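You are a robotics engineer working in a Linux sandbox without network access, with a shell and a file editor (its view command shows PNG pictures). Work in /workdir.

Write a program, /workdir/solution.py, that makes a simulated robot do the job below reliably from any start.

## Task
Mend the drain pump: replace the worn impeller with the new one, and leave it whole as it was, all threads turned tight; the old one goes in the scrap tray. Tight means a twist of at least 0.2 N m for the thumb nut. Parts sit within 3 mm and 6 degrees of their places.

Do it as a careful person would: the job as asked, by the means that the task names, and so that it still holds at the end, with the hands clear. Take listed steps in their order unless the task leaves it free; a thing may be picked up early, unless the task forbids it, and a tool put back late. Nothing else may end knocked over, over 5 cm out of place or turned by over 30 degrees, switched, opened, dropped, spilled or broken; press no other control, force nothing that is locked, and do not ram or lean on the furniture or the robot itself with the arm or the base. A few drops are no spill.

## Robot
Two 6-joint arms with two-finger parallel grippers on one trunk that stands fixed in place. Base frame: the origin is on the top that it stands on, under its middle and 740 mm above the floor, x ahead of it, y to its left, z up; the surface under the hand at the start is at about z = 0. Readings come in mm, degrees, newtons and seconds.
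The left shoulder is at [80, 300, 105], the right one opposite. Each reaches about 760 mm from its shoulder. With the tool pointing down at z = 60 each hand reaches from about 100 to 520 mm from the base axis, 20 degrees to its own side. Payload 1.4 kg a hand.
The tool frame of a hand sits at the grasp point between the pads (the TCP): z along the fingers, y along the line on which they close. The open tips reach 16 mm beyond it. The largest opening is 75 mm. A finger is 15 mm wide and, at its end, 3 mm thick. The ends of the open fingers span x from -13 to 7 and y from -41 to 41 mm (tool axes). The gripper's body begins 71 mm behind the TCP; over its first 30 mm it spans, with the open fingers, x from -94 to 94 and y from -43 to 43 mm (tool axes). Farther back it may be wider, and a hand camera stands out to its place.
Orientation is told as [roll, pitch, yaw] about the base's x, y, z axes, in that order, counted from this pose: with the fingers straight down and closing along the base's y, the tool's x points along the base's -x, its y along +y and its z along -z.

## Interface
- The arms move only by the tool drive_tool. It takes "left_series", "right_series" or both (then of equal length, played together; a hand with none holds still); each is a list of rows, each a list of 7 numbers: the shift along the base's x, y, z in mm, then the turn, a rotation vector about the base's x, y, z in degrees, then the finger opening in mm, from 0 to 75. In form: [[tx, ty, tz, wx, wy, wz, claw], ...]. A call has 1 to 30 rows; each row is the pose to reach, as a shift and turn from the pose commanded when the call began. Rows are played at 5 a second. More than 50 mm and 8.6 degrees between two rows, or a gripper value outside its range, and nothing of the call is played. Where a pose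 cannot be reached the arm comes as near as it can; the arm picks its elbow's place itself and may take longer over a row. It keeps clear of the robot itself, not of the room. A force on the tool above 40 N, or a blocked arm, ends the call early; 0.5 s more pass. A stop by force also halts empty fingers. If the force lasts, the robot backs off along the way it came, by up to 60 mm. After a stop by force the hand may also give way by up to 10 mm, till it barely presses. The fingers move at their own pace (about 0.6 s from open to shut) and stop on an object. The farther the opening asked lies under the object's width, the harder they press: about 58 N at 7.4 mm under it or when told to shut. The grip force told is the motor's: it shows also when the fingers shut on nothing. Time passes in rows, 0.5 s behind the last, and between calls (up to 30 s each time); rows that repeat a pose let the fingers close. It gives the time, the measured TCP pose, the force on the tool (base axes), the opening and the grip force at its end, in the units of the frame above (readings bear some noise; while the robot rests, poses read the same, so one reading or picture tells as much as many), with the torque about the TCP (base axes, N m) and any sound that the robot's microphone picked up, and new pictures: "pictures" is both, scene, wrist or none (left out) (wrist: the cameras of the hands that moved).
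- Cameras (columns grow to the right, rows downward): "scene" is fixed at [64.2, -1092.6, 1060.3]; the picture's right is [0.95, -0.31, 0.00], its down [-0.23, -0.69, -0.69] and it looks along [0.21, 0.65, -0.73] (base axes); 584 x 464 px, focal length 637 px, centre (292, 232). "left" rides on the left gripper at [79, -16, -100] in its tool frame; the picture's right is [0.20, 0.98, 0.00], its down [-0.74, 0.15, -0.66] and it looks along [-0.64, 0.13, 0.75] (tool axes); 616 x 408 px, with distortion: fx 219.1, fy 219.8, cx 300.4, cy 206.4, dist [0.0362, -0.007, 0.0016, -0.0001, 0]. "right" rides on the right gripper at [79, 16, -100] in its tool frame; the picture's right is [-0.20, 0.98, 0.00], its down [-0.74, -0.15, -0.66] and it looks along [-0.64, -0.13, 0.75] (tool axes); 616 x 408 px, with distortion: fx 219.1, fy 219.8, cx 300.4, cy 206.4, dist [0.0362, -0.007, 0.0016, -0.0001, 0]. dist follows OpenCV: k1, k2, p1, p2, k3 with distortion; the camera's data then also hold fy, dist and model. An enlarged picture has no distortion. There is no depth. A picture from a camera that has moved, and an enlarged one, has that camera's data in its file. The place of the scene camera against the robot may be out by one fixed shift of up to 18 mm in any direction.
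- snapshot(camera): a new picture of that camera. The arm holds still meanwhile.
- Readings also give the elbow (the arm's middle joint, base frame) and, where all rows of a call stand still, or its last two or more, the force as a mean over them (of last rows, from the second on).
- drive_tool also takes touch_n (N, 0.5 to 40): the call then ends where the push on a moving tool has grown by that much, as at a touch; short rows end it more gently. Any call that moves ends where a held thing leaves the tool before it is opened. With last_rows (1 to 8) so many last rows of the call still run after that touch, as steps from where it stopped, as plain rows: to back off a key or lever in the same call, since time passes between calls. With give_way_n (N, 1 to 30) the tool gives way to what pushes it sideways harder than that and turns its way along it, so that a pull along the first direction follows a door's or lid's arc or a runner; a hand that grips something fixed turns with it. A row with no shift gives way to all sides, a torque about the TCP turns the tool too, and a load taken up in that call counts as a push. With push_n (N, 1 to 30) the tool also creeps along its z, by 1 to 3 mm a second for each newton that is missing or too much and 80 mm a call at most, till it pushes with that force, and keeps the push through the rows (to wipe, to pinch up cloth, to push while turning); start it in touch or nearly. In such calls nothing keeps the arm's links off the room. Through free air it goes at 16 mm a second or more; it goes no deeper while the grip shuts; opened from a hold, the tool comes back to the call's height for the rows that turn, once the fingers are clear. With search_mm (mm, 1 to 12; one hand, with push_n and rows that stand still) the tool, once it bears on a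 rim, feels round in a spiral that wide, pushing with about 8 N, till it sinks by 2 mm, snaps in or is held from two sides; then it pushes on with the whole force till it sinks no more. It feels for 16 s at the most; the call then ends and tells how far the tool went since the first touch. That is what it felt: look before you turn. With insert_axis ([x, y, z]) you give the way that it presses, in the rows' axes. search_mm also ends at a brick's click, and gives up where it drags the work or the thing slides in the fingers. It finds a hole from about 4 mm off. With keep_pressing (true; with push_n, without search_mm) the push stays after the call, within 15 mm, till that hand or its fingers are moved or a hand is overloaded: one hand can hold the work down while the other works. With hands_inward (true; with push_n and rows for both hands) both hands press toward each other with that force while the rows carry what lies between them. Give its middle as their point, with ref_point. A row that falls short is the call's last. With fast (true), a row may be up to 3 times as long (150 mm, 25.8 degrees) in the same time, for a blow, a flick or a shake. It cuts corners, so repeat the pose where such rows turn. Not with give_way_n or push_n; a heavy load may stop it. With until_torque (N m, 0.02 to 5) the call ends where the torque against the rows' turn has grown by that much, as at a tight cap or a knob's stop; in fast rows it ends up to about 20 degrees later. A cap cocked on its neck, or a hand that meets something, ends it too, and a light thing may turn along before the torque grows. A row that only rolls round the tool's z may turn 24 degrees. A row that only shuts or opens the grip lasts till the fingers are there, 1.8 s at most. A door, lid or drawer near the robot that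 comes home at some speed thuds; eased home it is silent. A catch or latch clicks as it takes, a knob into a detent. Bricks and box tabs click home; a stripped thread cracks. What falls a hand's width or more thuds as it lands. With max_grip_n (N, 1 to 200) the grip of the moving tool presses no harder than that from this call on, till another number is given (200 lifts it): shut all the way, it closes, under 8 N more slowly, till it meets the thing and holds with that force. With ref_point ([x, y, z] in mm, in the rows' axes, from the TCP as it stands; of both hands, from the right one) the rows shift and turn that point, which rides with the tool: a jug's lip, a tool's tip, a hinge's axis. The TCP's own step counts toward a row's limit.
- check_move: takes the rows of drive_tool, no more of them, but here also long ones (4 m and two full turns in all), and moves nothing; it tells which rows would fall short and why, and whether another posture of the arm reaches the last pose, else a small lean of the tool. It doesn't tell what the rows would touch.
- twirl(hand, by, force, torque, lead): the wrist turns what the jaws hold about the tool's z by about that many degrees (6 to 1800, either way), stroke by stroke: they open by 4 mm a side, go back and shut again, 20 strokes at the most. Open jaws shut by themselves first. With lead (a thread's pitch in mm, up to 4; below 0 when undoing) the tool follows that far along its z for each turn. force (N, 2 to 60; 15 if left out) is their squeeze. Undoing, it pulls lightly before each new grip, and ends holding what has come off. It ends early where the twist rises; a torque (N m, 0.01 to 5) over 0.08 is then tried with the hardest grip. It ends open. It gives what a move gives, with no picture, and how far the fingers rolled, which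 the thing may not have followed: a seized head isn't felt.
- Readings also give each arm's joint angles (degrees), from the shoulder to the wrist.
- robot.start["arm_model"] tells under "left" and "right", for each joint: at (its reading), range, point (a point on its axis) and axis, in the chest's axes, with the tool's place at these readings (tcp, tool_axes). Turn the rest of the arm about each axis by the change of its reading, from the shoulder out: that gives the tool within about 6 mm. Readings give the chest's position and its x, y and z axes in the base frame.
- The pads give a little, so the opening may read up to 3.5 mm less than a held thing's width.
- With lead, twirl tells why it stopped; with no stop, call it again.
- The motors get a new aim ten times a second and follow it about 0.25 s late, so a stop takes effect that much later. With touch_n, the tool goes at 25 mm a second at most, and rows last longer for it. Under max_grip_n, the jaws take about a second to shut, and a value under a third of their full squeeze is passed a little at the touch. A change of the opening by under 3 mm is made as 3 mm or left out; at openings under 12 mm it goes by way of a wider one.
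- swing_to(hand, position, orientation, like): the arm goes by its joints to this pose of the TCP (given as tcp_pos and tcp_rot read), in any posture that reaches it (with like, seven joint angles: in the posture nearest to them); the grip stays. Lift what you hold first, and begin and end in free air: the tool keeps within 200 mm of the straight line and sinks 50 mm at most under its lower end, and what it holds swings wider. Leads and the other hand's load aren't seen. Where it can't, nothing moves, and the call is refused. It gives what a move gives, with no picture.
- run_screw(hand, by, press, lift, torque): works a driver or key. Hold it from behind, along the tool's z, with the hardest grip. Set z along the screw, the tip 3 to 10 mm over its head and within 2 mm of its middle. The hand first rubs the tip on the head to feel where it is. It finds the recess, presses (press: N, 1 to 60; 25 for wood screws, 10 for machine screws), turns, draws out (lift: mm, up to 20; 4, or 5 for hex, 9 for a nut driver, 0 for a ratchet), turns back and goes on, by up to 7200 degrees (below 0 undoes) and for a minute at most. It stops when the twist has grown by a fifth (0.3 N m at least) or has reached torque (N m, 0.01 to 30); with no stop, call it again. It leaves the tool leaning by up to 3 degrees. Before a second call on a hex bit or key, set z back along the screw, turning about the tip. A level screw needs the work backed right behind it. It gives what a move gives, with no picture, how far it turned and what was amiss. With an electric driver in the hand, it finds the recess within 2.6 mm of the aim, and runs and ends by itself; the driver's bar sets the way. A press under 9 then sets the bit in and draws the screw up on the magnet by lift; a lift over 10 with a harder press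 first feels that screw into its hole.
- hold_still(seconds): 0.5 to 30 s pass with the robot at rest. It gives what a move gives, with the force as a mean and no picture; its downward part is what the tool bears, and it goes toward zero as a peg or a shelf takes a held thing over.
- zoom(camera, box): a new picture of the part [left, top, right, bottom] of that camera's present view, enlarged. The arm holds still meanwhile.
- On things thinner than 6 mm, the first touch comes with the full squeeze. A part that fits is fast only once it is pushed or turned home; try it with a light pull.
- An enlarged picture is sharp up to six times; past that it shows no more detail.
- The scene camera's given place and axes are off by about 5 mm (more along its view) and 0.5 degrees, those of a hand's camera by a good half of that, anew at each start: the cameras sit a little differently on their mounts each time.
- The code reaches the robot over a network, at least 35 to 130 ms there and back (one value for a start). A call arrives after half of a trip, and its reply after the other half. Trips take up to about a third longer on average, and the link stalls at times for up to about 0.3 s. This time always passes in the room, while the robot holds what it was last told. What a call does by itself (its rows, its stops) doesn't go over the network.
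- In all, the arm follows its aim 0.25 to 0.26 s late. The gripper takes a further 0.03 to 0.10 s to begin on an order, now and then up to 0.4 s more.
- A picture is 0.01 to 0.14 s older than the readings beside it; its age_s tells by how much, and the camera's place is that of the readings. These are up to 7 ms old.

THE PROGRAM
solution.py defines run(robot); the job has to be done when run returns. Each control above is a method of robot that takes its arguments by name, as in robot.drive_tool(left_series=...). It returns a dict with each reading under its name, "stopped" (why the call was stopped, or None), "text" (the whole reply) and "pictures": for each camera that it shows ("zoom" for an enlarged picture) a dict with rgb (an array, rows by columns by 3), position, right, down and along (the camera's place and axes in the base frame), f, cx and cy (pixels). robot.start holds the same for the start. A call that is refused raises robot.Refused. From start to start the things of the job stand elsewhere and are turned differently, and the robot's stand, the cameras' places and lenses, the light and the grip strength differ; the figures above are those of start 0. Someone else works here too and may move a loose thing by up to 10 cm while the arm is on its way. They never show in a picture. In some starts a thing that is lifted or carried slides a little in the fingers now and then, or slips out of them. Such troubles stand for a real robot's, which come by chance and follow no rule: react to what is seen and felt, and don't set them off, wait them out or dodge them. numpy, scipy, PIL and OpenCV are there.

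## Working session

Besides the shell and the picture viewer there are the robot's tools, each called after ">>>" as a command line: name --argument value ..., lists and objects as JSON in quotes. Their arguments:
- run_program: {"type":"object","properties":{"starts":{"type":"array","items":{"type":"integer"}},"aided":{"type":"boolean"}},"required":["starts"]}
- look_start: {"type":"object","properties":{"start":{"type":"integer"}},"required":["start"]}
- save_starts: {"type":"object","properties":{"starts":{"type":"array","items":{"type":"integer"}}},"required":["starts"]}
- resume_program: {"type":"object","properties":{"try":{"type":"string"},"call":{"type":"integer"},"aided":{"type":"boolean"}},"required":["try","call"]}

Start 0 reads:
clock: 0.0
left_tcp_pos: [396.0, 295.0, 112.8]
left_tcp_rot: [-0.5, 1.2, 0.2]
left_force: [0.5, 0.3, 0.2]
left_ft_torque: [-0.03, 0.01, 0.0]
left_finger_gap: 75.0
left_gripper_force: 0.1
left_joint angles: [0.5, 25.3, 0.0, 76.6, 79.3, 89.5, 0.7]
left_elbow: [193.1, 299.0, 344.1]
right_tcp_pos: [397.7, -295.5, 119.4]
right_tcp_rot: [0.4, 1.7, -0.1]
right_force: [-0.4, 0.1, -0.1]
right_ft_torque: [0.01, 0.01, -0.01]
right_finger_gap: 75.0
right_gripper_force: 0.1
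right_joint angles: [0.5, 26.3, 0.0, 73.7, 81.7, 89.6, 0.6]
right_elbow: [197.1, -299.0, 342.1]
chest position: [0.2, 0.0, 104.9]
chest axes: [[1.0, 0.0, 0.0], [0.0, 1.0, 0.0], [0.0, 0.0, 1.0]]
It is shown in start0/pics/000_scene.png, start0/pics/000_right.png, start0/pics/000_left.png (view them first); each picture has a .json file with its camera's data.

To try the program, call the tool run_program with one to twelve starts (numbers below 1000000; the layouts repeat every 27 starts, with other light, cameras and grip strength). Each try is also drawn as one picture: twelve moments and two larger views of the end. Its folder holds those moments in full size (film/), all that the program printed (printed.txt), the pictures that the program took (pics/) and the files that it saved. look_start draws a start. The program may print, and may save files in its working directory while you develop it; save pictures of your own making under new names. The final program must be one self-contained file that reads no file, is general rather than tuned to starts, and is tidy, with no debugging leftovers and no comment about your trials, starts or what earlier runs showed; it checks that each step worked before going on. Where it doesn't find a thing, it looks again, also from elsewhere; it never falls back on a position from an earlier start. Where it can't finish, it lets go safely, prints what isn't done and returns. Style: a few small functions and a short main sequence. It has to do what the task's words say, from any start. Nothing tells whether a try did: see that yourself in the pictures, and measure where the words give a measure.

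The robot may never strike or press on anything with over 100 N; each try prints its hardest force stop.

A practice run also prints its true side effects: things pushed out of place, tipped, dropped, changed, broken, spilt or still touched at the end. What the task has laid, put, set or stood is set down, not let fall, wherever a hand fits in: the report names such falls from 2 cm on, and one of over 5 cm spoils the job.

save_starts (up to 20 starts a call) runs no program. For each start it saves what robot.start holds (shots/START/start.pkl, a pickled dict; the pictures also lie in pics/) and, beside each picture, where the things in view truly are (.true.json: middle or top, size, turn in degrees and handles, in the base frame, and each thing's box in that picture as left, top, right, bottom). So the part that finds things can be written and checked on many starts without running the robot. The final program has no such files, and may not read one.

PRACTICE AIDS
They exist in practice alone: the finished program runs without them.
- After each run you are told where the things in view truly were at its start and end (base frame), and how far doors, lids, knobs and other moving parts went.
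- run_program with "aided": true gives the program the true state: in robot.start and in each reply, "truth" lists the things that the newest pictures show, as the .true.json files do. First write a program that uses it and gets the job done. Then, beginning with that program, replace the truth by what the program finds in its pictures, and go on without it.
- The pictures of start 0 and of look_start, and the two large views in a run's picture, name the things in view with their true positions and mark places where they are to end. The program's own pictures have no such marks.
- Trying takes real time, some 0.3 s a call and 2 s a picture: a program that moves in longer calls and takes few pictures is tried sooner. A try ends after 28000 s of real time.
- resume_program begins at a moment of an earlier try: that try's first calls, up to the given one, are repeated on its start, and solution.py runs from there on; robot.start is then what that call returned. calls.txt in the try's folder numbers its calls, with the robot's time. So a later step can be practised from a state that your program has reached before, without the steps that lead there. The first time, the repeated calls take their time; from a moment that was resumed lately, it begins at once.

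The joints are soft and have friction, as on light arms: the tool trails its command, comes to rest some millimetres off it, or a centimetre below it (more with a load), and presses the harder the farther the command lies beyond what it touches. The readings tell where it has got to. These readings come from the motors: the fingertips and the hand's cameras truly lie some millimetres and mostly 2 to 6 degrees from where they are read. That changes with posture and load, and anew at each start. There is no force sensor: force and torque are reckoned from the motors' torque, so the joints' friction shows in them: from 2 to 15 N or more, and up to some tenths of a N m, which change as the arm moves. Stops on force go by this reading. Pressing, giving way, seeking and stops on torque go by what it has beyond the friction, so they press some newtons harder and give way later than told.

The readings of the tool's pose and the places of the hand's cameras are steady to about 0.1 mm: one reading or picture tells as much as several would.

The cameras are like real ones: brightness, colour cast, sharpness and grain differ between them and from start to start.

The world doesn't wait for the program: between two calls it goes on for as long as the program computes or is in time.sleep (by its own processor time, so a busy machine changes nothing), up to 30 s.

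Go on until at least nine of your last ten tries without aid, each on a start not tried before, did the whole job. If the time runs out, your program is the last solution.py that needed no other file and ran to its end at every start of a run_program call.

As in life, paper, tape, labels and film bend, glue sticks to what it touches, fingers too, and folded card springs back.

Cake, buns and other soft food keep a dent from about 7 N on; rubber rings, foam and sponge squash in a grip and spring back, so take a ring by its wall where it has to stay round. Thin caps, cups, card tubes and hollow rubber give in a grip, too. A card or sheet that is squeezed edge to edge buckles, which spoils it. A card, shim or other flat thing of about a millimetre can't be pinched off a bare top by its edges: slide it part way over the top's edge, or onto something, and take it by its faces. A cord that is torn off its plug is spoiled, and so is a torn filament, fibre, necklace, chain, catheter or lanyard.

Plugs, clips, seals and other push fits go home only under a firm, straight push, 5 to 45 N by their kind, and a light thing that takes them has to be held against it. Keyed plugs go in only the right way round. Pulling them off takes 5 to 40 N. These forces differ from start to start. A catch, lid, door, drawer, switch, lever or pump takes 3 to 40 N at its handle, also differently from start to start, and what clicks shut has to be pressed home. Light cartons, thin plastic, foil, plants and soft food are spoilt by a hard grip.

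```bash
cd /workdir; ls -laR . | head -50; cat start0/pics/*.json; nproc; free -g; python3 -c "import cv2, numpy, scipy; print(cv2.__version__, numpy.__version__, scipy.__version__)"
```

```text
.:
total 16
drwxr-xr-x  4 agent agent 4096 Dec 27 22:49 .
drwxr-xr-x 22 root  root  4096 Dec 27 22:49 ..
drwxr-xr-x  2 agent agent 4096 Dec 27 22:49 pics
drwxr-xr-x  3 agent agent 4096 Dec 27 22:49 start0

./pics:
total 8
drwxr-xr-x 2 agent agent 4096 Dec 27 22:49 .
drwxr-xr-x 4 agent agent 4096 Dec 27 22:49 ..

./start0:
total 12
drwxr-xr-x 3 agent agent 4096 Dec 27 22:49 .
drwxr-xr-x 4 agent agent 4096 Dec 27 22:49 ..
drwxr-xr-x 2 agent agent 4096 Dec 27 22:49 pics

./start0/pics:
total 936
drwxr-xr-x 2 agent agent   4096 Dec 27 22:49 .
drwxr-xr-x 3 agent agent   4096 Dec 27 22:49 ..
-rw-r--r-- 1 agent agent    273 Jan  1  1970 000_left.json
-rw-r--r-- 1 agent agent 261143 Jan  1  1970 000_left.png
-rw-r--r-- 1 agent agent    272 Jan  1  1970 000_right.json
-rw-r--r-- 1 agent agent 274938 Jan  1  1970 000_right.png
-rw-r--r-- 1 agent agent    197 Jan  1  1970 000_scene.json
-rw-r--r-- 1 agent agent 396832 Jan  1  1970 000_scene.png
{"position": [321.0, 278.6, 215.2], "right": [-0.2056, 0.9786, -0.0052], "down": [0.7506, 0.1611, 0.6407], "along": [0.628, 0.1279, -0.7677], "f": 219.1, "cx": 300.4, "cy": 206.4, "fy": 219.8, "dist": [0.0362, -0.007, 0.0016, -0.0001, 0], "model": "radial", "age_s": 0.102}{"position": [321.1, -280.5, 221.4], "right": [0.2056, 0.9787, -0.0], "down": [0.757, -0.1591, 0.6337], "along": [0.6201, -0.1303, -0.7736], "f": 219.1, "cx": 300.4, "cy": 206.4, "fy": 219.8, "dist": [0.0362, -0.007, 0.0016, -0.0001, 0], "model": "radial", "age_s": 0.109}{"position": [64.2, -1092.6, 1060.3], "right": [0.9506, -0.3105, 0.0], "down": [-0.2252, -0.6896, -0.6883], "along":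 [0.2137, 0.6543, -0.7254], "f": 637.4, "cx": 292.0, "cy": 232.0, "age_s": 0.105}2
               total        used        free      shared  buff/cache   available
Mem:               3           0           3           0           0           3
Swap:              0           0           0
4.12.0 2.3.5 1.16.1
```

View /workdir/start0/pics/000_scene.png

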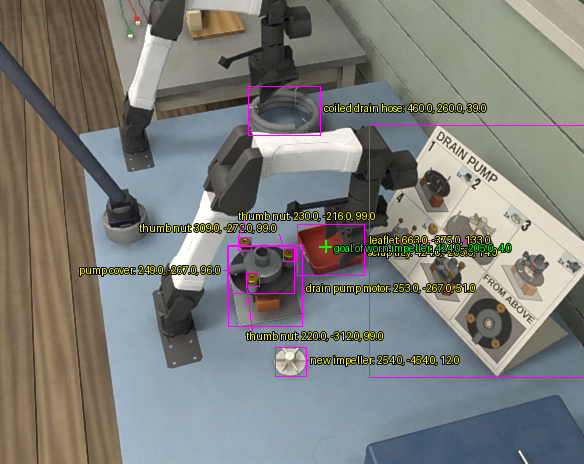

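View /workdir/start0/pics/000_right.png

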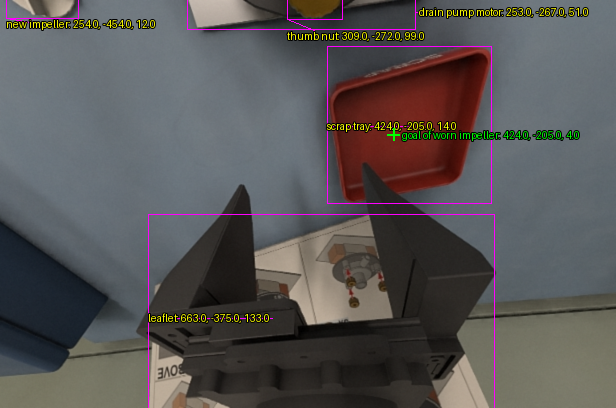

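View /workdir/start0/pics/000_left.png

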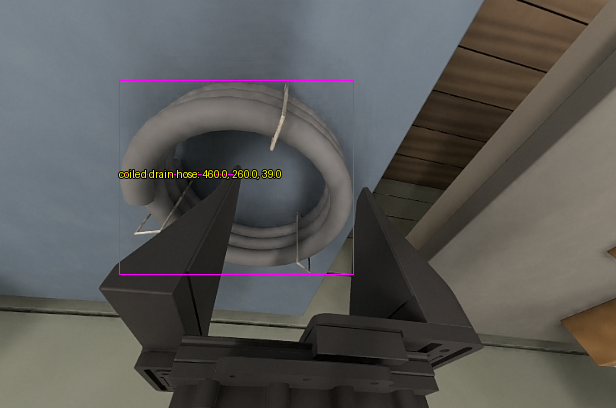

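>>> save_starts --starts '[0,1,2,3,4,5,6,7,8,9,10,11,12,13,14,15,16,17,18,19]'

```text
shots/0: start.pkl, pics/000_scene.true.json, pics/000_right.true.json, pics/000_left.true.json
shots/1: start.pkl, pics/000_scene.true.json, pics/000_right.true.json, pics/000_left.true.json
shots/2: start.pkl, pics/000_scene.true.json, pics/000_right.true.json, pics/000_left.true.json
shots/3: start.pkl, pics/000_scene.true.json, pics/000_right.true.json, pics/000_left.true.json
shots/4: start.pkl, pics/000_scene.true.json, pics/000_right.true.json, pics/000_left.true.json
shots/5: start.pkl, pics/000_scene.true.json, pics/000_right.true.json, pics/000_left.true.json
shots/6: start.pkl, pics/000_scene.true.json, pics/000_right.true.json, pics/000_left.true.json
shots/7: start.pkl, pics/000_scene.true.json, pics/000_right.true.json, pics/000_left.true.json
shots/8: start.pkl, pics/000_scene.true.json, pics/000_right.true.json, pics/000_left.true.json
shots/9: start.pkl, pics/000_scene.true.json, pics/000_right.true.json, pics/000_left.true.json
shots/10: start.pkl, pics/000_scene.true.json, pics/000_right.true.json, pics/000_left.true.json
shots/11: start.pkl, pics/000_scene.true.json, pics/000_right.true.json, pics/000_left.true.json
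shots/12: start.pkl, pics/000_scene.true.json, pics/000_right.true.json, pics/000_left.true.json
shots/13: start.pkl, pics/000_scene.true.json, pics/000_right.true.json, pics/000_left.true.json
shots/14: start.pkl, pics/000_scene.true.json, pics/000_right.true.json, pics/000_left.true.json
shots/15: start.pkl, pics/000_scene.true.json, pics/000_right.true.json, pics/000_left.true.json
shots/16: start.pkl, pics/000_scene.true.json, pics/000_right.true.json, pics/000_left.true.json
shots/17: start.pkl, pics/000_scene.true.json, pics/000_right.true.json, pics/000_left.true.json
shots/18: start.pkl, pics/000_scene.true.json, pics/000_right.true.json, pics/000_left.true.json
shots/19: start.pkl, pics/000_scene.true.json, pics/000_right.true.json, pics/000_left.true.json
```

>>> look_start --start 1

```text
clock: 0.0
left_tcp_pos: [396.2, 294.9, 112.5]
left_tcp_rot: [-0.4, 1.1, 0.1]
left_force: [-0.6, -0.1, 0.2]
left_ft_torque: [-0.01, -0.01, 0.03]
left_finger_gap: 75.1
left_gripper_force: 0.1
left_joint angles: [0.6, 25.3, 0.0, 76.6, 79.2, 89.6, 0.6]
left_elbow: [193.0, 299.0, 344.1]
right_tcp_pos: [187.8, -625.3, 116.6]
right_tcp_rot: [-0.7, 0.3, -0.4]
right_force: [0.3, 0.5, -1.0]
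right_ft_torque: [-0.03, 0.01, -0.01]
right_finger_gap: 75.1
right_gripper_force: 0.0
right_joint angles: [-61.9, 20.8, 0.0, 81.8, 76.8, 90.6, -61.5]
right_elbow: [114.0, -400.0, 352.1]
chest position: [0.0, 0.1, 105.1]
chest axes: [[1.0, 0.0, 0.0], [0.0, 1.0, 0.0], [0.0, 0.0, 1.0]]
pictures: runs/002_start1/pics/000_scene.png, runs/002_start1/pics/000_right.png, runs/002_start1/pics/000_left.png
```

```bash
cd /workdir; ls shots/0 shots/0/pics; cat shots/0/pics/*.true.json; python3 -c "
import pickle
s=pickle.load(open('shots/0/start.pkl','rb'))
for k,v in s.items():
    if k=='pictures':
        for c,p in v.items(): print(c,{a:(b if a!='rgb' else b.shape) for a,b in p.items()})
    else: print(k,repr(v))
"
```

```text
shots/0:
pics
start.pkl

shots/0/pics:
000_left.json
000_left.png
000_left.true.json
000_right.json
000_right.png
000_right.true.json
000_scene.json
000_scene.png
000_scene.true.json
{"time_s": 0.0, "things": [{"name": "drain pump motor", "centre": [253.0, -267.0, 51.0], "size": [170.0, 136.0, 102.0], "yaw": -95.0, "tilt": 0, "foot_top_z": [0.0, 102.0]}, {"name": "new impeller", "centre": [254.0, -454.0, 12.0], "size": [60.0, 60.0, 24.0], "yaw": -139.0, "tilt": 0, "foot_top_z": [0.0, 24.0]}, {"name": "pump cover", "centre": [249.0, -267.0, 96.0], "size": [114.0, 137.0, 52.0], "yaw": -95.0, "tilt": 0, "foot_top_z": [70.0, 122.0]}, {"name": "thumb nut", "centre": [309.0, -272.0, 99.0], "size": [26.0, 26.0, 18.0], "yaw": -95.0, "tilt": 0, "foot_top_z": [90.0, 108.0]}, {"name": "thumb nut", "centre": [230.0, -216.0, 99.0], "size": [26.0, 26.0, 18.0], "yaw": -95.0, "tilt": 0, "foot_top_z": [90.0, 108.0]}, {"name": "thumb nut", "centre": [220.0, -312.0, 99.0], "size": [26.0, 26.0, 18.0], "yaw": -95.0, "tilt": 0, "foot_top_z": [90.0, 108.0]}, {"name": "pump scrap",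 "top": [424.0, -205.0, 4.0], "size": [114.0, 114.0], "yaw": -88.0}, {"name": "coiled drain hose", "centre": [460.0, 260.0, 39.0], "size": [192.0, 192.0, 77.0], "yaw": -90.0, "tilt": 0, "foot_top_z": [0.0, 77.0], "box": [119, 80, 353, 274]}, {"name": "scrap tray", "centre": [424.0, -205.0, 14.0], "size": [120.0, 120.0, 28.0], "yaw": -88.0, "tilt": 0, "foot_top_z": [0.0, 28.0]}, {"name": "leaflet", "centre": [663.0, -375.0, 133.0], "size": [420.0, 193.0, 265.0], "yaw": -76.0, "tilt": 0, "foot_top_z": [0.0, 265.0]}]}{"time_s": 0.0, "things": [{"name": "drain pump motor", "centre": [253.0, -267.0, 51.0], "size": [170.0, 136.0, 102.0], "yaw": -95.0, "tilt": 0, "foot_top_z": [0.0, 102.0], "box": [187, -3, 415, 29]}, {"name": "new impeller", "centre": [254.0, -454.0, 12.0], "size": [60.0, 60.0, 24.0], "yaw": -139.0, "tilt": 0, "foot_top_z": [0.0, 24.0], "box": [6, -6, 78, 18]}, {"name": "pump cover", "centre": [249.0, -267.0, 96.0], "size": [114.0, 137.0, 52.0], "yaw": -95.0, "tilt": 0, "foot_top_z": [70.0, 122.0]}, {"name": "thumb nut", "centre": [309.0, -272.0, 99.0], "size": [26.0, 26.0, 18.0], "yaw": -95.0, "tilt": 0, "foot_top_z": [90.0, 108.0], "box": [287, -2, 342, 19]}, {"name": "thumb nut", "centre": [230.0, -216.0, 99.0], "size": [26.0, 26.0, 18.0], "yaw": -95.0, "tilt": 0, "foot_top_z": [90.0, 108.0]}, {"name": "thumb nut", "centre": [220.0, -312.0, 99.0], "size": [26.0, 26.0, 18.0], "yaw": -95.0, "tilt": 0, "foot_top_z": [90.0, 108.0]}, {"name": "pump scrap", "top": [424.0, -205.0, 4.0], "size": [114.0, 114.0], "yaw": -88.0}, {"name": "coiled drain hose", "centre": [460.0, 260.0, 39.0], "size": [192.0, 192.0, 77.0], "yaw": -90.0, "tilt": 0, "foot_top_z": [0.0, 77.0]}, {"name": "scrap tray", "centre": [424.0, -205.0, 14.0], "size": [120.0, 120.0, 28.0], "yaw": -88.0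, "tilt": 0, "foot_top_z": [0.0, 28.0], "box": [327, 46, 491, 203]}, {"name": "leaflet", "centre": [663.0, -375.0, 133.0], "size": [420.0, 193.0, 265.0], "yaw": -76.0, "tilt": 0, "foot_top_z": [0.0, 265.0], "box": [148, 214, 494, 420]}]}{"time_s": 0.0, "things": [{"name": "drain pump motor", "centre": [253.0, -267.0, 51.0], "size": [170.0, 136.0, 102.0], "yaw": -95.0, "tilt": 0, "foot_top_z": [0.0, 102.0], "box": [228, 245, 302, 326]}, {"name": "new impeller", "centre": [254.0, -454.0, 12.0], "size": [60.0, 60.0, 24.0], "yaw": -139.0, "tilt": 0, "foot_top_z": [0.0, 24.0], "box": [275, 347, 306, 376]}, {"name": "pump cover", "centre": [249.0, -267.0, 96.0], "size": [114.0, 137.0, 52.0], "yaw": -95.0, "tilt": 0, "foot_top_z": [70.0, 122.0], "box": [227, 246, 294, 293]}, {"name": "thumb nut", "centre": [309.0, -272.0, 99.0], "size": [26.0, 26.0, 18.0], "yaw": -95.0, "tilt": 0, "foot_top_z": [90.0, 108.0], "box": [283, 248, 296, 261]}, {"name": "thumb nut", "centre": [230.0, -216.0, 99.0], "size": [26.0, 26.0, 18.0], "yaw": -95.0, "tilt": 0, "foot_top_z": [90.0, 108.0], "box": [238, 237, 251, 250]}, {"name": "thumb nut", "centre": [220.0, -312.0, 99.0], "size": [26.0, 26.0, 18.0], "yaw": -95.0, "tilt": 0, "foot_top_z": [90.0, 108.0], "box": [246, 272, 259, 286]}, {"name": "pump scrap", "top": [424.0, -205.0, 4.0], "size": [114.0, 114.0], "yaw": -88.0}, {"name": "coiled drain hose", "centre": [460.0, 260.0, 39.0], "size": [192.0, 192.0, 77.0], "yaw": -90.0, "tilt": 0, "foot_top_z": [0.0, 77.0], "box": [248, 86, 320, 135]}, {"name": "scrap tray", "centre": [424.0, -205.0, 14.0], "size": [120.0, 120.0, 28.0], "yaw": -88.0, "tilt": 0, "foot_top_z": [0.0, 28.0], "box": [297, 224, 364, 275]}, {"name": "leaflet", "centre": [663.0, -375.0, 133.0], "size": [420.0, 193.0, 265.0], "yaw":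 -76.0, "tilt": 0, "foot_top_z": [0.0, 265.0], "box": [369, 125, 584, 377]}]}stopped None
text 'clock: 0.0\nleft_tcp_pos: [396.0, 295.0, 112.8]\nleft_tcp_rot: [-0.5, 1.2, 0.2]\nleft_force: [0.5, 0.3, 0.2]\nleft_ft_torque: [-0.03, 0.01, 0.0]\nleft_finger_gap: 75.0\nleft_gripper_force: 0.1\nleft_joint angles: [0.5, 25.3, 0.0, 76.6, 79.3, 89.5, 0.7]\nleft_elbow: [193.1, 299.0, 344.1]\nright_tcp_pos: [397.7, -295.5, 119.4]\nright_tcp_rot: [0.4, 1.7, -0.1]\nright_force: [-0.4, 0.1, -0.1]\nright_ft_torque: [0.01, 0.01, -0.01]\nright_finger_gap: 75.0\nright_gripper_force: 0.1\nright_joint angles: [0.5, 26.3, 0.0, 73.7, 81.7, 89.6, 0.6]\nright_elbow: [197.1, -299.0, 342.1]\nchest position: [0.2, 0.0, 104.9]\nchest axes: [[1.0, 0.0, 0.0], [0.0, 1.0, 0.0], [0.0, 0.0, 1.0]]'
clock 0.0
left_tcp_pos [396.0, 295.0, 112.8]
left_tcp_rot [-0.5, 1.2, 0.2]
left_force [0.5, 0.3, 0.2]
left_ft_torque [-0.03, 0.01, 0.0]
left_finger_gap 75.0
left_gripper_force 0.1
left_joint angles [0.5, 25.3, 0.0, 76.6, 79.3, 89.5, 0.7]
left_elbow [193.1, 299.0, 344.1]
right_tcp_pos [397.7, -295.5, 119.4]
right_tcp_rot [0.4, 1.7, -0.1]
right_force [-0.4, 0.1, -0.1]
right_ft_torque [0.01, 0.01, -0.01]
right_finger_gap 75.0
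right_gripper_force 0.1
right_joint angles [0.5, 26.3, 0.0, 73.7, 81.7, 89.6, 0.6]
right_elbow [197.1, -299.0, 342.1]
chest position [0.2, 0.0, 104.9]
chest axes [[1.0, 0.0, 0.0], [0.0, 1.0, 0.0], [0.0, 0.0, 1.0]]
scene {'position': array([   64.2, -1092.6,  1060.3]), 'right': array([ 0.9506, -0.3105,  0.    ]), 'down': array([-0.2252, -0.6896, -0.6883]), 'along': array([ 0.2137,  0.6543, -0.7254]), 'f': 637.4, 'cx': 292.0, 'cy': 232.0, 'age_s': 0.105, 'rgb': (464, 584, 3)}
right {'position': array([ 321.1, -280.5,  221.4]), 'right': array([ 0.2056,  0.9787, -0.    ]), 'down': array([ 0.757 , -0.1591,  0.6337]), 'along': array([ 0.6201, -0.1303, -0.7736]), 'f': 219.1, 'cx': 300.4, 'cy': 206.4, 'fy': 219.8, 'dist': array([ 0.0362, -0.007 ,  0.0016, -0.0001,  0.    ]), 'model': 'radial', 'age_s': 0.109, 'rgb': (408, 616, 3)}
left {'position': array([321. , 278.6, 215.2]), 'right': array([-0.2056,  0.9786, -0.0052]), 'down': array([0.7506, 0.1611, 0.6407]), 'along': array([ 0.628 ,  0.1279, -0.7677]), 'f': 219.1, 'cx': 300.4, 'cy': 206.4, 'fy': 219.8, 'dist': array([ 0.0362, -0.007 ,  0.0016, -0.0001,  0.    ]), 'model': 'radial', 'age_s': 0.102, 'rgb': (408, 616, 3)}
arm_model {'left': {'at': [0.5, 25.29, 0.01, 76.58, 79.3, 89.46, 0.68], 'range': [[-148.0, 173.0], [-88.0, 118.0], [0.0, 0.0], [2.0, 175.0], [-88.0, 88.0], [2.0, 178.0], [-118.0, 118.0]], 'point': [[60.0, 300.0, -40.9], [80.0, 299.8, 0.0], [80.0, 299.8, 0.0], [192.8, 298.8, 238.7], [444.9, 296.6, 247.1], [482.9, 296.3, 172.3], [442.6, 296.3, 137.8]], 'axis': [[0.0, 0.0, -1.0], [0.0088, 1.0, 0.0], [0.0, 0.0, 0.0], [0.0088, 1.0, 0.0], [0.0088, 1.0, 0.0], [0.9998, -0.0088, -0.0204], [0.0205, 0.0092, 0.9997]], 'slides': [False, False, False, False, False, False, False], 'tcp': [396.0, 295.0, 7.7], 'tool_axes': [[-0.9998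, -0.0031, 0.0205], [-0.0033, 1.0, -0.0091], [-0.0205, -0.0092, -0.9997]]}, 'right': {'at': [0.5, 26.32, 0.0, 73.71, 81.71, 89.61, 0.62], 'range': [[-148.0, 173.0], [-88.0, 118.0], [0.0, 0.0], [2.0, 175.0], [-88.0, 88.0], [2.0, 178.0], [-118.0, 118.0]], 'point': [[60.0, -300.0, -40.9], [80.0, -299.8, 0.0], [80.0, -299.8, 0.0], [197.1, -298.8, 236.7], [448.8, -296.6, 253.1], [486.0, -296.3, 177.9], [445.4, -296.4, 143.8]], 'axis': [[0.0, 0.0, 1.0], [-0.0087, 1.0, 0.0], [0.0, 0.0, 0.0], [-0.0087, 1.0, 0.0], [-0.0087, 1.0, 0.0], [-0.9995, -0.0087, 0.0304], [-0.0305, 0.0066, -0.9995]], 'slides': [False, False, False, False, False, False, False], 'tcp': [397.5, -295.5, 14.2], 'tool_axes': [[-0.9995, 0.0021, 0.0305], [0.0023, 1.0, 0.0065], [-0.0305, 0.0066, -0.9995]]}}
```

>>> save_starts --starts '[20,21,22,23,24,25,26,27,28,29,30,31,32,33,34,35,36,37,38,39]'

```text
shots/20: start.pkl, pics/000_scene.true.json, pics/000_right.true.json, pics/000_left.true.json
shots/21: start.pkl, pics/000_scene.true.json, pics/000_right.true.json, pics/000_left.true.json
shots/22: start.pkl, pics/000_scene.true.json, pics/000_right.true.json, pics/000_left.true.json
shots/23: start.pkl, pics/000_scene.true.json, pics/000_right.true.json, pics/000_left.true.json
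shots/24: start.pkl, pics/000_scene.true.json, pics/000_right.true.json, pics/000_left.true.json
shots/25: start.pkl, pics/000_scene.true.json, pics/000_right.true.json, pics/000_left.true.json
shots/26: start.pkl, pics/000_scene.true.json, pics/000_right.true.json, pics/000_left.true.json
shots/27: start.pkl, pics/000_scene.true.json, pics/000_right.true.json, pics/000_left.true.json
shots/28: start.pkl, pics/000_scene.true.json, pics/000_right.true.json, pics/000_left.true.json
shots/29: start.pkl, pics/000_scene.true.json, pics/000_right.true.json, pics/000_left.true.json
shots/30: start.pkl, pics/000_scene.true.json, pics/000_right.true.json, pics/000_left.true.json
shots/31: start.pkl, pics/000_scene.true.json, pics/000_right.true.json, pics/000_left.true.json
shots/32: start.pkl, pics/000_scene.true.json, pics/000_right.true.json, pics/000_left.true.json
shots/33: start.pkl, pics/000_scene.true.json, pics/000_right.true.json, pics/000_left.true.json
shots/34: start.pkl, pics/000_scene.true.json, pics/000_right.true.json, pics/000_left.true.json
shots/35: start.pkl, pics/000_scene.true.json, pics/000_right.true.json, pics/000_left.true.json
shots/36: start.pkl, pics/000_scene.true.json, pics/000_right.true.json, pics/000_left.true.json
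shots/37: start.pkl, pics/000_scene.true.json, pics/000_right.true.json, pics/000_left.true.json
shots/38: start.pkl, pics/000_scene.true.json, pics/000_right.true.json, pics/000_left.true.json
shots/39: start.pkl, pics/000_scene.true.json, pics/000_right.true.json, pics/000_left.true.json
```

View /workdir/runs/002_start1/pics/000_scene.png

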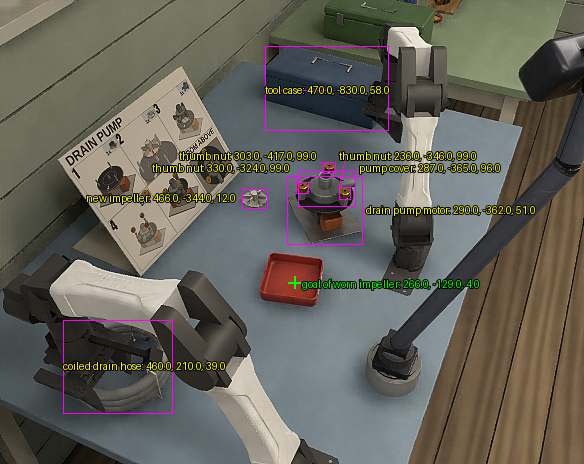

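```bash
cd /workdir; cat > tab.py <<'E'
import json,pickle,numpy as np
for s in range(40):
    t=json.load(open(f'shots/{s}/pics/000_scene.true.json'))['things']
    st=pickle.load(open(f'shots/{s}/start.pkl','rb'))
    print('==',s,'cam',st['pictures']['scene']['position'],round(st['pictures']['scene']['f']),'L',st['left_tcp_pos'],'R',st['right_tcp_pos'],st['right_tcp_rot'], st['chest position'])
    for x in t:
        if x['name'] in('pump scrap',): continue
        print('    ',x['name'],x.get('centre',x.get('top')),x['size'],x['yaw'], 'box' in x)
E
python3 tab.py | head -150
python3 -c "
from PIL import Image
for k in range(3):
    im=Image.new('RGB',(584*3,464*3))
    for i in range(9):
        im.paste(Image.open(f'shots/{k*9+i}/pics/000_scene.png'),(584*(i%3),464*(i//3)))
    im.save(f'/tmp/m{k}.png')
"
```

```text
== 0 cam [   64.2 -1092.6  1060.3] 637 L [396.0, 295.0, 112.8] R [397.7, -295.5, 119.4] [0.4, 1.7, -0.1] [0.2, 0.0, 104.9]
     drain pump motor [253.0, -267.0, 51.0] [170.0, 136.0, 102.0] -95.0 True
     new impeller [254.0, -454.0, 12.0] [60.0, 60.0, 24.0] -139.0 True
     pump cover [249.0, -267.0, 96.0] [114.0, 137.0, 52.0] -95.0 True
     thumb nut [309.0, -272.0, 99.0] [26.0, 26.0, 18.0] -95.0 True
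     thumb nut [230.0, -216.0, 99.0] [26.0, 26.0, 18.0] -95.0 True
     thumb nut [220.0, -312.0, 99.0] [26.0, 26.0, 18.0] -95.0 True
     coiled drain hose [460.0, 260.0, 39.0] [192.0, 192.0, 77.0] -90.0 True
     scrap tray [424.0, -205.0, 14.0] [120.0, 120.0, 28.0] -88.0 True
     leaflet [663.0, -375.0, 133.0] [420.0, 193.0, 265.0] -76.0 True
== 1 cam [-116.9  700.2 1023.5] 637 L [396.2, 294.9, 112.5] R [187.8, -625.3, 116.6] [-0.7, 0.3, -0.4] [0.0, 0.1, 105.1]
     drain pump motor [290.0, -362.0, 51.0] [170.0, 136.0, 102.0] -47.0 True
     new impeller [466.0, -344.0, 12.0] [60.0, 60.0, 24.0] -158.0 True
     pump cover [287.0, -365.0, 96.0] [114.0, 137.0, 52.0] -47.0 True
     thumb nut [330.0, -324.0, 99.0] [26.0, 26.0, 18.0] -47.0 True
     thumb nut [236.0, -346.0, 99.0] [26.0, 26.0, 18.0] -47.0 True
     thumb nut [303.0, -417.0, 99.0] [26.0, 26.0, 18.0] -47.0 True
     coiled drain hose [460.0, 210.0, 39.0] [192.0, 192.0, 77.0] -90.0 True
     tool case [470.0, -830.0, 58.0] [344.0, 154.0, 115.0] -2.0 True
== 2 cam [ -496.7 -1078.7  1293.6] 637 L [397.2, 294.2, 107.5] R [398.8, -294.7, 119.0] [0.5, 1.4, 0.0] [-0.2, -0.0, 104.9]
     drain pump motor [216.0, -115.0, 51.0] [170.0, 136.0, 102.0] -18.0 True
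     new impeller [479.0, -357.0, 12.0] [60.0, 60.0, 24.0] -171.0 True
     pump cover [215.0, -118.0, 96.0] [114.0, 137.0, 52.0] -18.0 True
     thumb nut [233.0, -61.0, 99.0] [26.0, 26.0, 18.0] -18.0 True
     thumb nut [161.0, -126.0, 99.0] [26.0, 26.0, 18.0] -18.0 True
     coiled drain hose [460.0, 310.0, 39.0] [192.0, 192.0, 77.0] -90.0 True
     scrap tray [430.0, -73.0, 14.0] [120.0, 120.0, 28.0] -22.0 True
     leaflet [676.0, -241.0, 133.0] [420.0, 193.0, 265.0] -90.0 True
     tool case [470.0, -730.0, 58.0] [344.0, 154.0, 115.0] -2.0 True
== 3 cam [-156.8  403.5  726.9] 637 L [396.8, 295.3, 118.4] R [160.4, -542.5, 123.8] [-0.7, 0.2, -0.4] [-0.0, -0.1, 104.8]
     drain pump motor [387.0, -258.0, 51.0] [170.0, 136.0, 102.0] -119.0 True
     new impeller [402.0, -433.0, 12.0] [60.0, 60.0, 24.0] -9.0 True
     pump cover [384.0, -256.0, 96.0] [114.0, 137.0, 52.0] -119.0 True
     thumb nut [436.0, -285.0, 99.0] [26.0, 26.0, 18.0] -119.0 True
     thumb nut [386.0, -202.0, 99.0] [26.0, 26.0, 18.0] -119.0 True
     thumb nut [339.0, -287.0, 99.0] [26.0, 26.0, 18.0] -119.0 True
     coiled drain hose [410.0, 260.0, 39.0] [192.0, 192.0, 77.0] -90.0 True
     tool case [420.0, -780.0, 58.0] [344.0, 154.0, 115.0] -2.0 True
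     scrap tray [310.0, -64.0, 14.0] [120.0, 120.0, 28.0] -87.0 True
== 4 cam [-555.  -900.2  818.6] 637 L [396.9, 295.1, 113.5] R [396.2, -295.5, 119.8] [0.4, 2.0, -0.1] [-0.2, -0.2, 104.9]
     drain pump motor [215.0, -66.0, 51.0] [170.0, 136.0, 102.0] -72.0 True
     new impeller [215.0, -278.0, 12.0] [60.0, 60.0, 24.0] -96.0 True
     pump cover [211.0, -67.0, 96.0] [114.0, 137.0, 52.0] -72.0 True
     thumb nut [268.0, -49.0, 99.0] [26.0, 26.0, 18.0] -72.0 True
     thumb nut [173.0, -28.0, 99.0] [26.0, 26.0, 18.0] -72.0 True
     thumb nut [203.0, -121.0, 99.0] [26.0, 26.0, 18.0] -72.0 True
     coiled drain hose [460.0, 310.0, 39.0] [192.0, 192.0, 77.0] -90.0 True
     scrap tray [402.0, -202.0, 14.0] [120.0, 120.0, 28.0] 113.0 True
     leaflet [681.0, -319.0, 133.0] [420.0, 193.0, 265.0] -89.0 True
     tool case [470.0, -730.0, 58.0] [344.0, 154.0, 115.0] -2.0 True
== 5 cam [-41.8 241.5 922.7] 637 L [396.0, 295.0, 113.5] R [188.3, -629.3, 117.7] [-0.7, 0.3, -0.4] [-0.2, -0.1, 105.0]
     drain pump motor [456.0, -314.0, 51.0] [170.0, 136.0, 102.0] -106.0 True
     new impeller [245.0, -280.0, 12.0] [60.0, 60.0, 24.0] 28.0 True
     pump cover [452.0, -314.0, 96.0] [114.0, 137.0, 52.0] -106.0 True
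     thumb nut [510.0, -330.0, 99.0] [26.0, 26.0, 18.0] -106.0 True
     thumb nut [442.0, -260.0, 99.0] [26.0, 26.0, 18.0] -106.0 True
     thumb nut [416.0, -354.0, 99.0] [26.0, 26.0, 18.0] -105.0 True
     coiled drain hose [460.0, 210.0, 39.0] [192.0, 192.0, 77.0] -90.0 True
     tool case [470.0, -830.0, 58.0] [344.0, 154.0, 115.0] -2.0 True
     scrap tray [395.0, -99.0, 14.0] [120.0, 120.0, 28.0] -111.0 True
== 6 cam [-53.2 374.8 815.5] 637 L [396.9, 294.8, 112.8] R [185.4, -624.0, 121.2] [-0.8, 0.3, -0.4] [0.0, -0.2, 105.2]
     drain pump motor [455.0, -342.0, 51.0] [170.0, 136.0, 102.0] -77.0 True
     new impeller [282.0, -441.0, 12.0] [60.0, 60.0, 24.0] 29.0 True
     pump cover [452.0, -343.0, 96.0] [114.0, 137.0, 52.0] -77.0 True
     thumb nut [510.0, -329.0, 99.0] [26.0, 26.0, 18.0] -77.0 True
     thumb nut [417.0, -301.0, 99.0] [26.0, 26.0, 18.0] -77.0 True
     thumb nut [439.0, -396.0, 99.0] [26.0, 26.0, 18.0] -77.0 True
     coiled drain hose [460.0, 210.0, 39.0] [192.0, 192.0, 77.0] -90.0 True
     tool case [470.0, -830.0, 58.0] [344.0, 154.0, 115.0] -2.0 True
== 7 cam [-207.3  242.3  823.5] 637 L [398.3, 294.5, 113.8] R [164.1, -541.5, 127.1] [-0.8, -0.7, -0.3] [-0.1, -0.1, 105.0]
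     drain pump motor [379.0, -368.0, 51.0] [170.0, 136.0, 102.0] -144.0 True
     new impeller [382.0, -564.0, 12.0] [60.0, 60.0, 24.0] -25.0 True
     pump cover [377.0, -365.0, 96.0] [114.0, 137.0, 52.0] -144.0 True
     thumb nut [412.0, -413.0, 99.0] [26.0, 26.0, 18.0] -144.0 True
     thumb nut [402.0, -317.0, 99.0] [26.0, 26.0, 18.0] -144.0 True
     thumb nut [324.0, -374.0, 99.0] [26.0, 26.0, 18.0] -144.0 True
     coiled drain hose [460.0, 210.0, 39.0] [192.0, 192.0, 77.0] -90.0 True
     tool case [470.0, -830.0, 58.0] [344.0, 154.0, 115.0] -2.0 True
     scrap tray [285.0, -120.0, 14.0] [120.0, 120.0, 28.0] -104.0 True
== 8 cam [-466.8  496.7  938.1] 637 L [397.6, 294.8, 112.7] R [187.8, -628.9, 123.2] [-1.6, -0.3, -0.4] [0.1, 0.1, 105.1]
     drain pump motor [290.0, -397.0, 51.0] [170.0, 136.0, 102.0] -130.0 True
     new impeller [457.0, -404.0, 12.0] [60.0, 60.0, 24.0] 27.0 True
     pump cover [287.0, -395.0, 96.0] [114.0, 137.0, 52.0] -130.0 True
     thumb nut [333.0, -433.0, 99.0] [26.0, 26.0, 18.0] -130.0 True
     thumb nut [300.0, -342.0, 99.0] [26.0, 26.0, 18.0] -130.0 True
     thumb nut [237.0, -416.0, 99.0] [26.0, 26.0, 18.0] -130.0 True
     coiled drain hose [410.0, 210.0, 39.0] [192.0, 192.0, 77.0] -90.0 True
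     tool case [420.0, -830.0, 58.0] [344.0, 154.0, 115.0] -2.0 True
     scrap tray [344.0, -122.0, 14.0] [120.0, 120.0, 28.0] -88.0 True
== 9 cam [-337.3  474.6  679. ] 608 L [396.2, 295.6, 112.8] R [396.8, -295.8, 119.7] [0.3, 1.9, -0.3] [-0.0, -0.0, 105.1]
     drain pump motor [210.0, -64.0, 51.0] [170.0, 136.0, 102.0] -57.0 True
     new impeller [433.0, -3.0, 12.0] [60.0, 60.0, 24.0] -50.0 True
     pump cover [207.0, -66.0, 96.0] [114.0, 137.0, 52.0] -57.0 True
     thumb nut [256.0, -33.0, 99.0] [26.0, 26.0, 18.0] -57.0 True
     thumb nut [159.0, -39.0, 99.0] [26.0, 26.0, 18.0] -57.0 True
     thumb nut [213.0, -120.0, 99.0] [26.0, 26.0, 18.0] -57.0 True
     scrap tray [379.0, 191.0, 14.0] [120.0, 120.0, 28.0] -116.0 True
     coiled drain hose [410.0, 460.0, 39.0] [192.0, 192.0, 77.0] -90.0 True
     leaflet [630.0, -126.0, 133.0] [420.0, 193.0, 265.0] -79.0 True
     tool case [420.0, -580.0, 58.0] [344.0, 154.0, 115.0] -2.0 True
== 10 cam [ 704.1 -314.1  853.8] 541 L [388.1, 219.6, 124.3] R [398.4, -295.7, 126.1] [0.3, 1.5, -0.2] [0.1, -0.1, 104.8]
     drain pump motor [302.0, 135.0, 51.0] [170.0, 136.0, 102.0] 21.0 True
     new impeller [458.0, 190.0, 12.0] [60.0, 60.0, 24.0] 178.0 True
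     pump cover [304.0, 132.0, 96.0] [114.0, 137.0, 52.0] 21.0 True
     thumb nut [282.0, 187.0, 99.0] [26.0, 26.0, 18.0] 21.0 True
     thumb nut [267.0, 91.0, 99.0] [26.0, 26.0, 18.0] 21.0 True
     thumb nut [358.0, 127.0, 99.0] [26.0, 26.0, 18.0] 21.0 True
     leaflet [379.0, 359.0, 133.0] [420.0, 193.0, 265.0] -2.0 True
     scrap tray [224.0, -88.0, 14.0] [120.0, 120.0, 28.0] -29.0 True
== 11 cam [ 143.6  -48.3 1070.3] 599 L [394.9, 294.9, 120.1] R [398.0, -290.0, 121.8] [1.4, 1.1, 0.0] [0.2, 0.1, 105.0]
     drain pump motor [389.0, -287.0, 51.0] [170.0, 136.0, 102.0] -89.0 True
     new impeller [415.0, -478.0, 12.0] [60.0, 60.0, 24.0] -22.0 True
     pump cover [385.0, -287.0, 96.0] [114.0, 137.0, 52.0] -89.0 True
     thumb nut [445.0, -286.0, 99.0] [26.0, 26.0, 18.0] -89.0 True
     thumb nut [360.0, -239.0, 99.0] [26.0, 26.0, 18.0] -89.0 True
     thumb nut [361.0, -336.0, 99.0] [26.0, 26.0, 18.0] -89.0 True
     worn impeller [389.0, -287.0, 82.0] [60.0, 60.0, 24.0] -89.0 True
     coiled drain hose [460.0, 210.0, 39.0] [192.0, 192.0, 77.0] -90.0 True
     scrap tray [365.0, -61.0, 14.0] [120.0, 120.0, 28.0] -81.0 True
     leaflet [708.0, -359.0, 133.0] [420.0, 193.0, 265.0] -94.0 True
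== 12 cam [ -15.7  647.1 1124.3] 637 L [397.9, 294.8, 118.2] R [398.4, -294.6, 127.6] [0.6, 1.3, 0.0] [-0.1, 0.3, 105.2]
     drain pump motor [240.0, -88.0, 51.0] [170.0, 136.0, 102.0] -55.0 True
     new impeller [366.0, -333.0, 12.0] [60.0, 60.0, 24.0] -79.0 True
     pump cover [237.0, -90.0, 96.0] [114.0, 137.0, 52.0] -55.0 True
     thumb nut [286.0, -56.0, 99.0] [26.0, 26.0, 18.0] -55.0 True
     thumb nut [189.0, -64.0, 99.0] [26.0, 26.0, 18.0] -55.0 True
     thumb nut [245.0, -144.0, 99.0] [26.0, 26.0, 18.0] -55.0 True
     coiled drain hose [460.0, 410.0, 39.0] [192.0, 192.0, 77.0] -90.0 True
     scrap tray [475.0, -25.0, 14.0] [120.0, 120.0, 28.0] -69.0 True
     leaflet [692.0, -130.0, 133.0] [420.0, 193.0, 265.0] -96.0 True
     tool case [470.0, -630.0, 58.0] [344.0, 154.0, 115.0] -2.0 True
== 13 cam [-733.7 -166.6  878.5] 637 L [393.0, 294.7, 119.1] R [306.8, -295.8, 124.6] [0.4, 0.8, -0.2] [-0.0, -0.0, 105.0]
     drain pump motor [202.0, 23.0, 51.0] [170.0, 136.0, 102.0] -162.0 True
     new impeller [167.0, -186.0, 12.0] [60.0, 60.0, 24.0] 140.0 True
     pump cover [201.0, 26.0, 96.0] [114.0, 137.0, 52.0] -162.0 True
     thumb nut [220.0, -30.0, 99.0] [26.0, 26.0, 18.0] -162.0 True
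     thumb nut [239.0, 65.0, 99.0] [26.0, 26.0, 18.0] -162.0 True
     thumb nut [147.0, 34.0, 99.0] [26.0, 26.0, 18.0] -162.0 True
     leaflet [425.0, -332.0, 133.0] [420.0, 193.0, 265.0] -126.0 True
     scrap tray [425.0, 126.0, 14.0] [120.0, 120.0, 28.0] -120.0 True
     coiled drain hose [686.0, 247.0, 39.0] [192.0, 192.0, 77.0] -135.0 True
     tool case [-42.0, -495.0, 58.0] [344.0, 154.0, 115.0] -47.0 True
== 14 cam [ 91.6 450.1 855.6] 637 L [398.7, 294.7, 107.5] R [160.9, -539.2, 124.6] [0.0, 0.1, -0.3] [-0.0, -0.2, 104.9]
     drain pump motor [368.0, -318.0, 51.0] [170.0, 136.0, 102.0] -118.0 True
     new impeller [419.0, -577.0, 12.0] [60.0, 60.0, 24.0] 163.0 True
     pump cover [365.0, -317.0, 96.0] [114.0, 137.0, 52.0] -118.0 True
     thumb nut [418.0, -344.0, 99.0] [26.0, 26.0, 18.0] -118.0 True
     thumb nut [366.0, -262.0, 99.0] [26.0, 26.0, 18.0] -118.0 True
     thumb nut [321.0, -348.0, 99.0] [26.0, 26.0, 18.0] -118.0 True
     coiled drain hose [460.0, 210.0, 39.0] [192.0, 192.0, 77.0] -90.0 TrueTraceback (most recent call last):
  File "/workdir/tab.py", line 8, in <module>
    print('    ',x['name'],x.get('centre',x.get('top')),x['size'],x['yaw'], 'box' in x)
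    ~~~~~^^^^^^^^^^^^^^^^^^^^^^^^^^^^^^^^^^^^^^^^^^^^^^^^^^^^^^^^^^^^^^^^^^^^^^^^^^^^^^
BrokenPipeError: [Errno 32] Broken pipe
```

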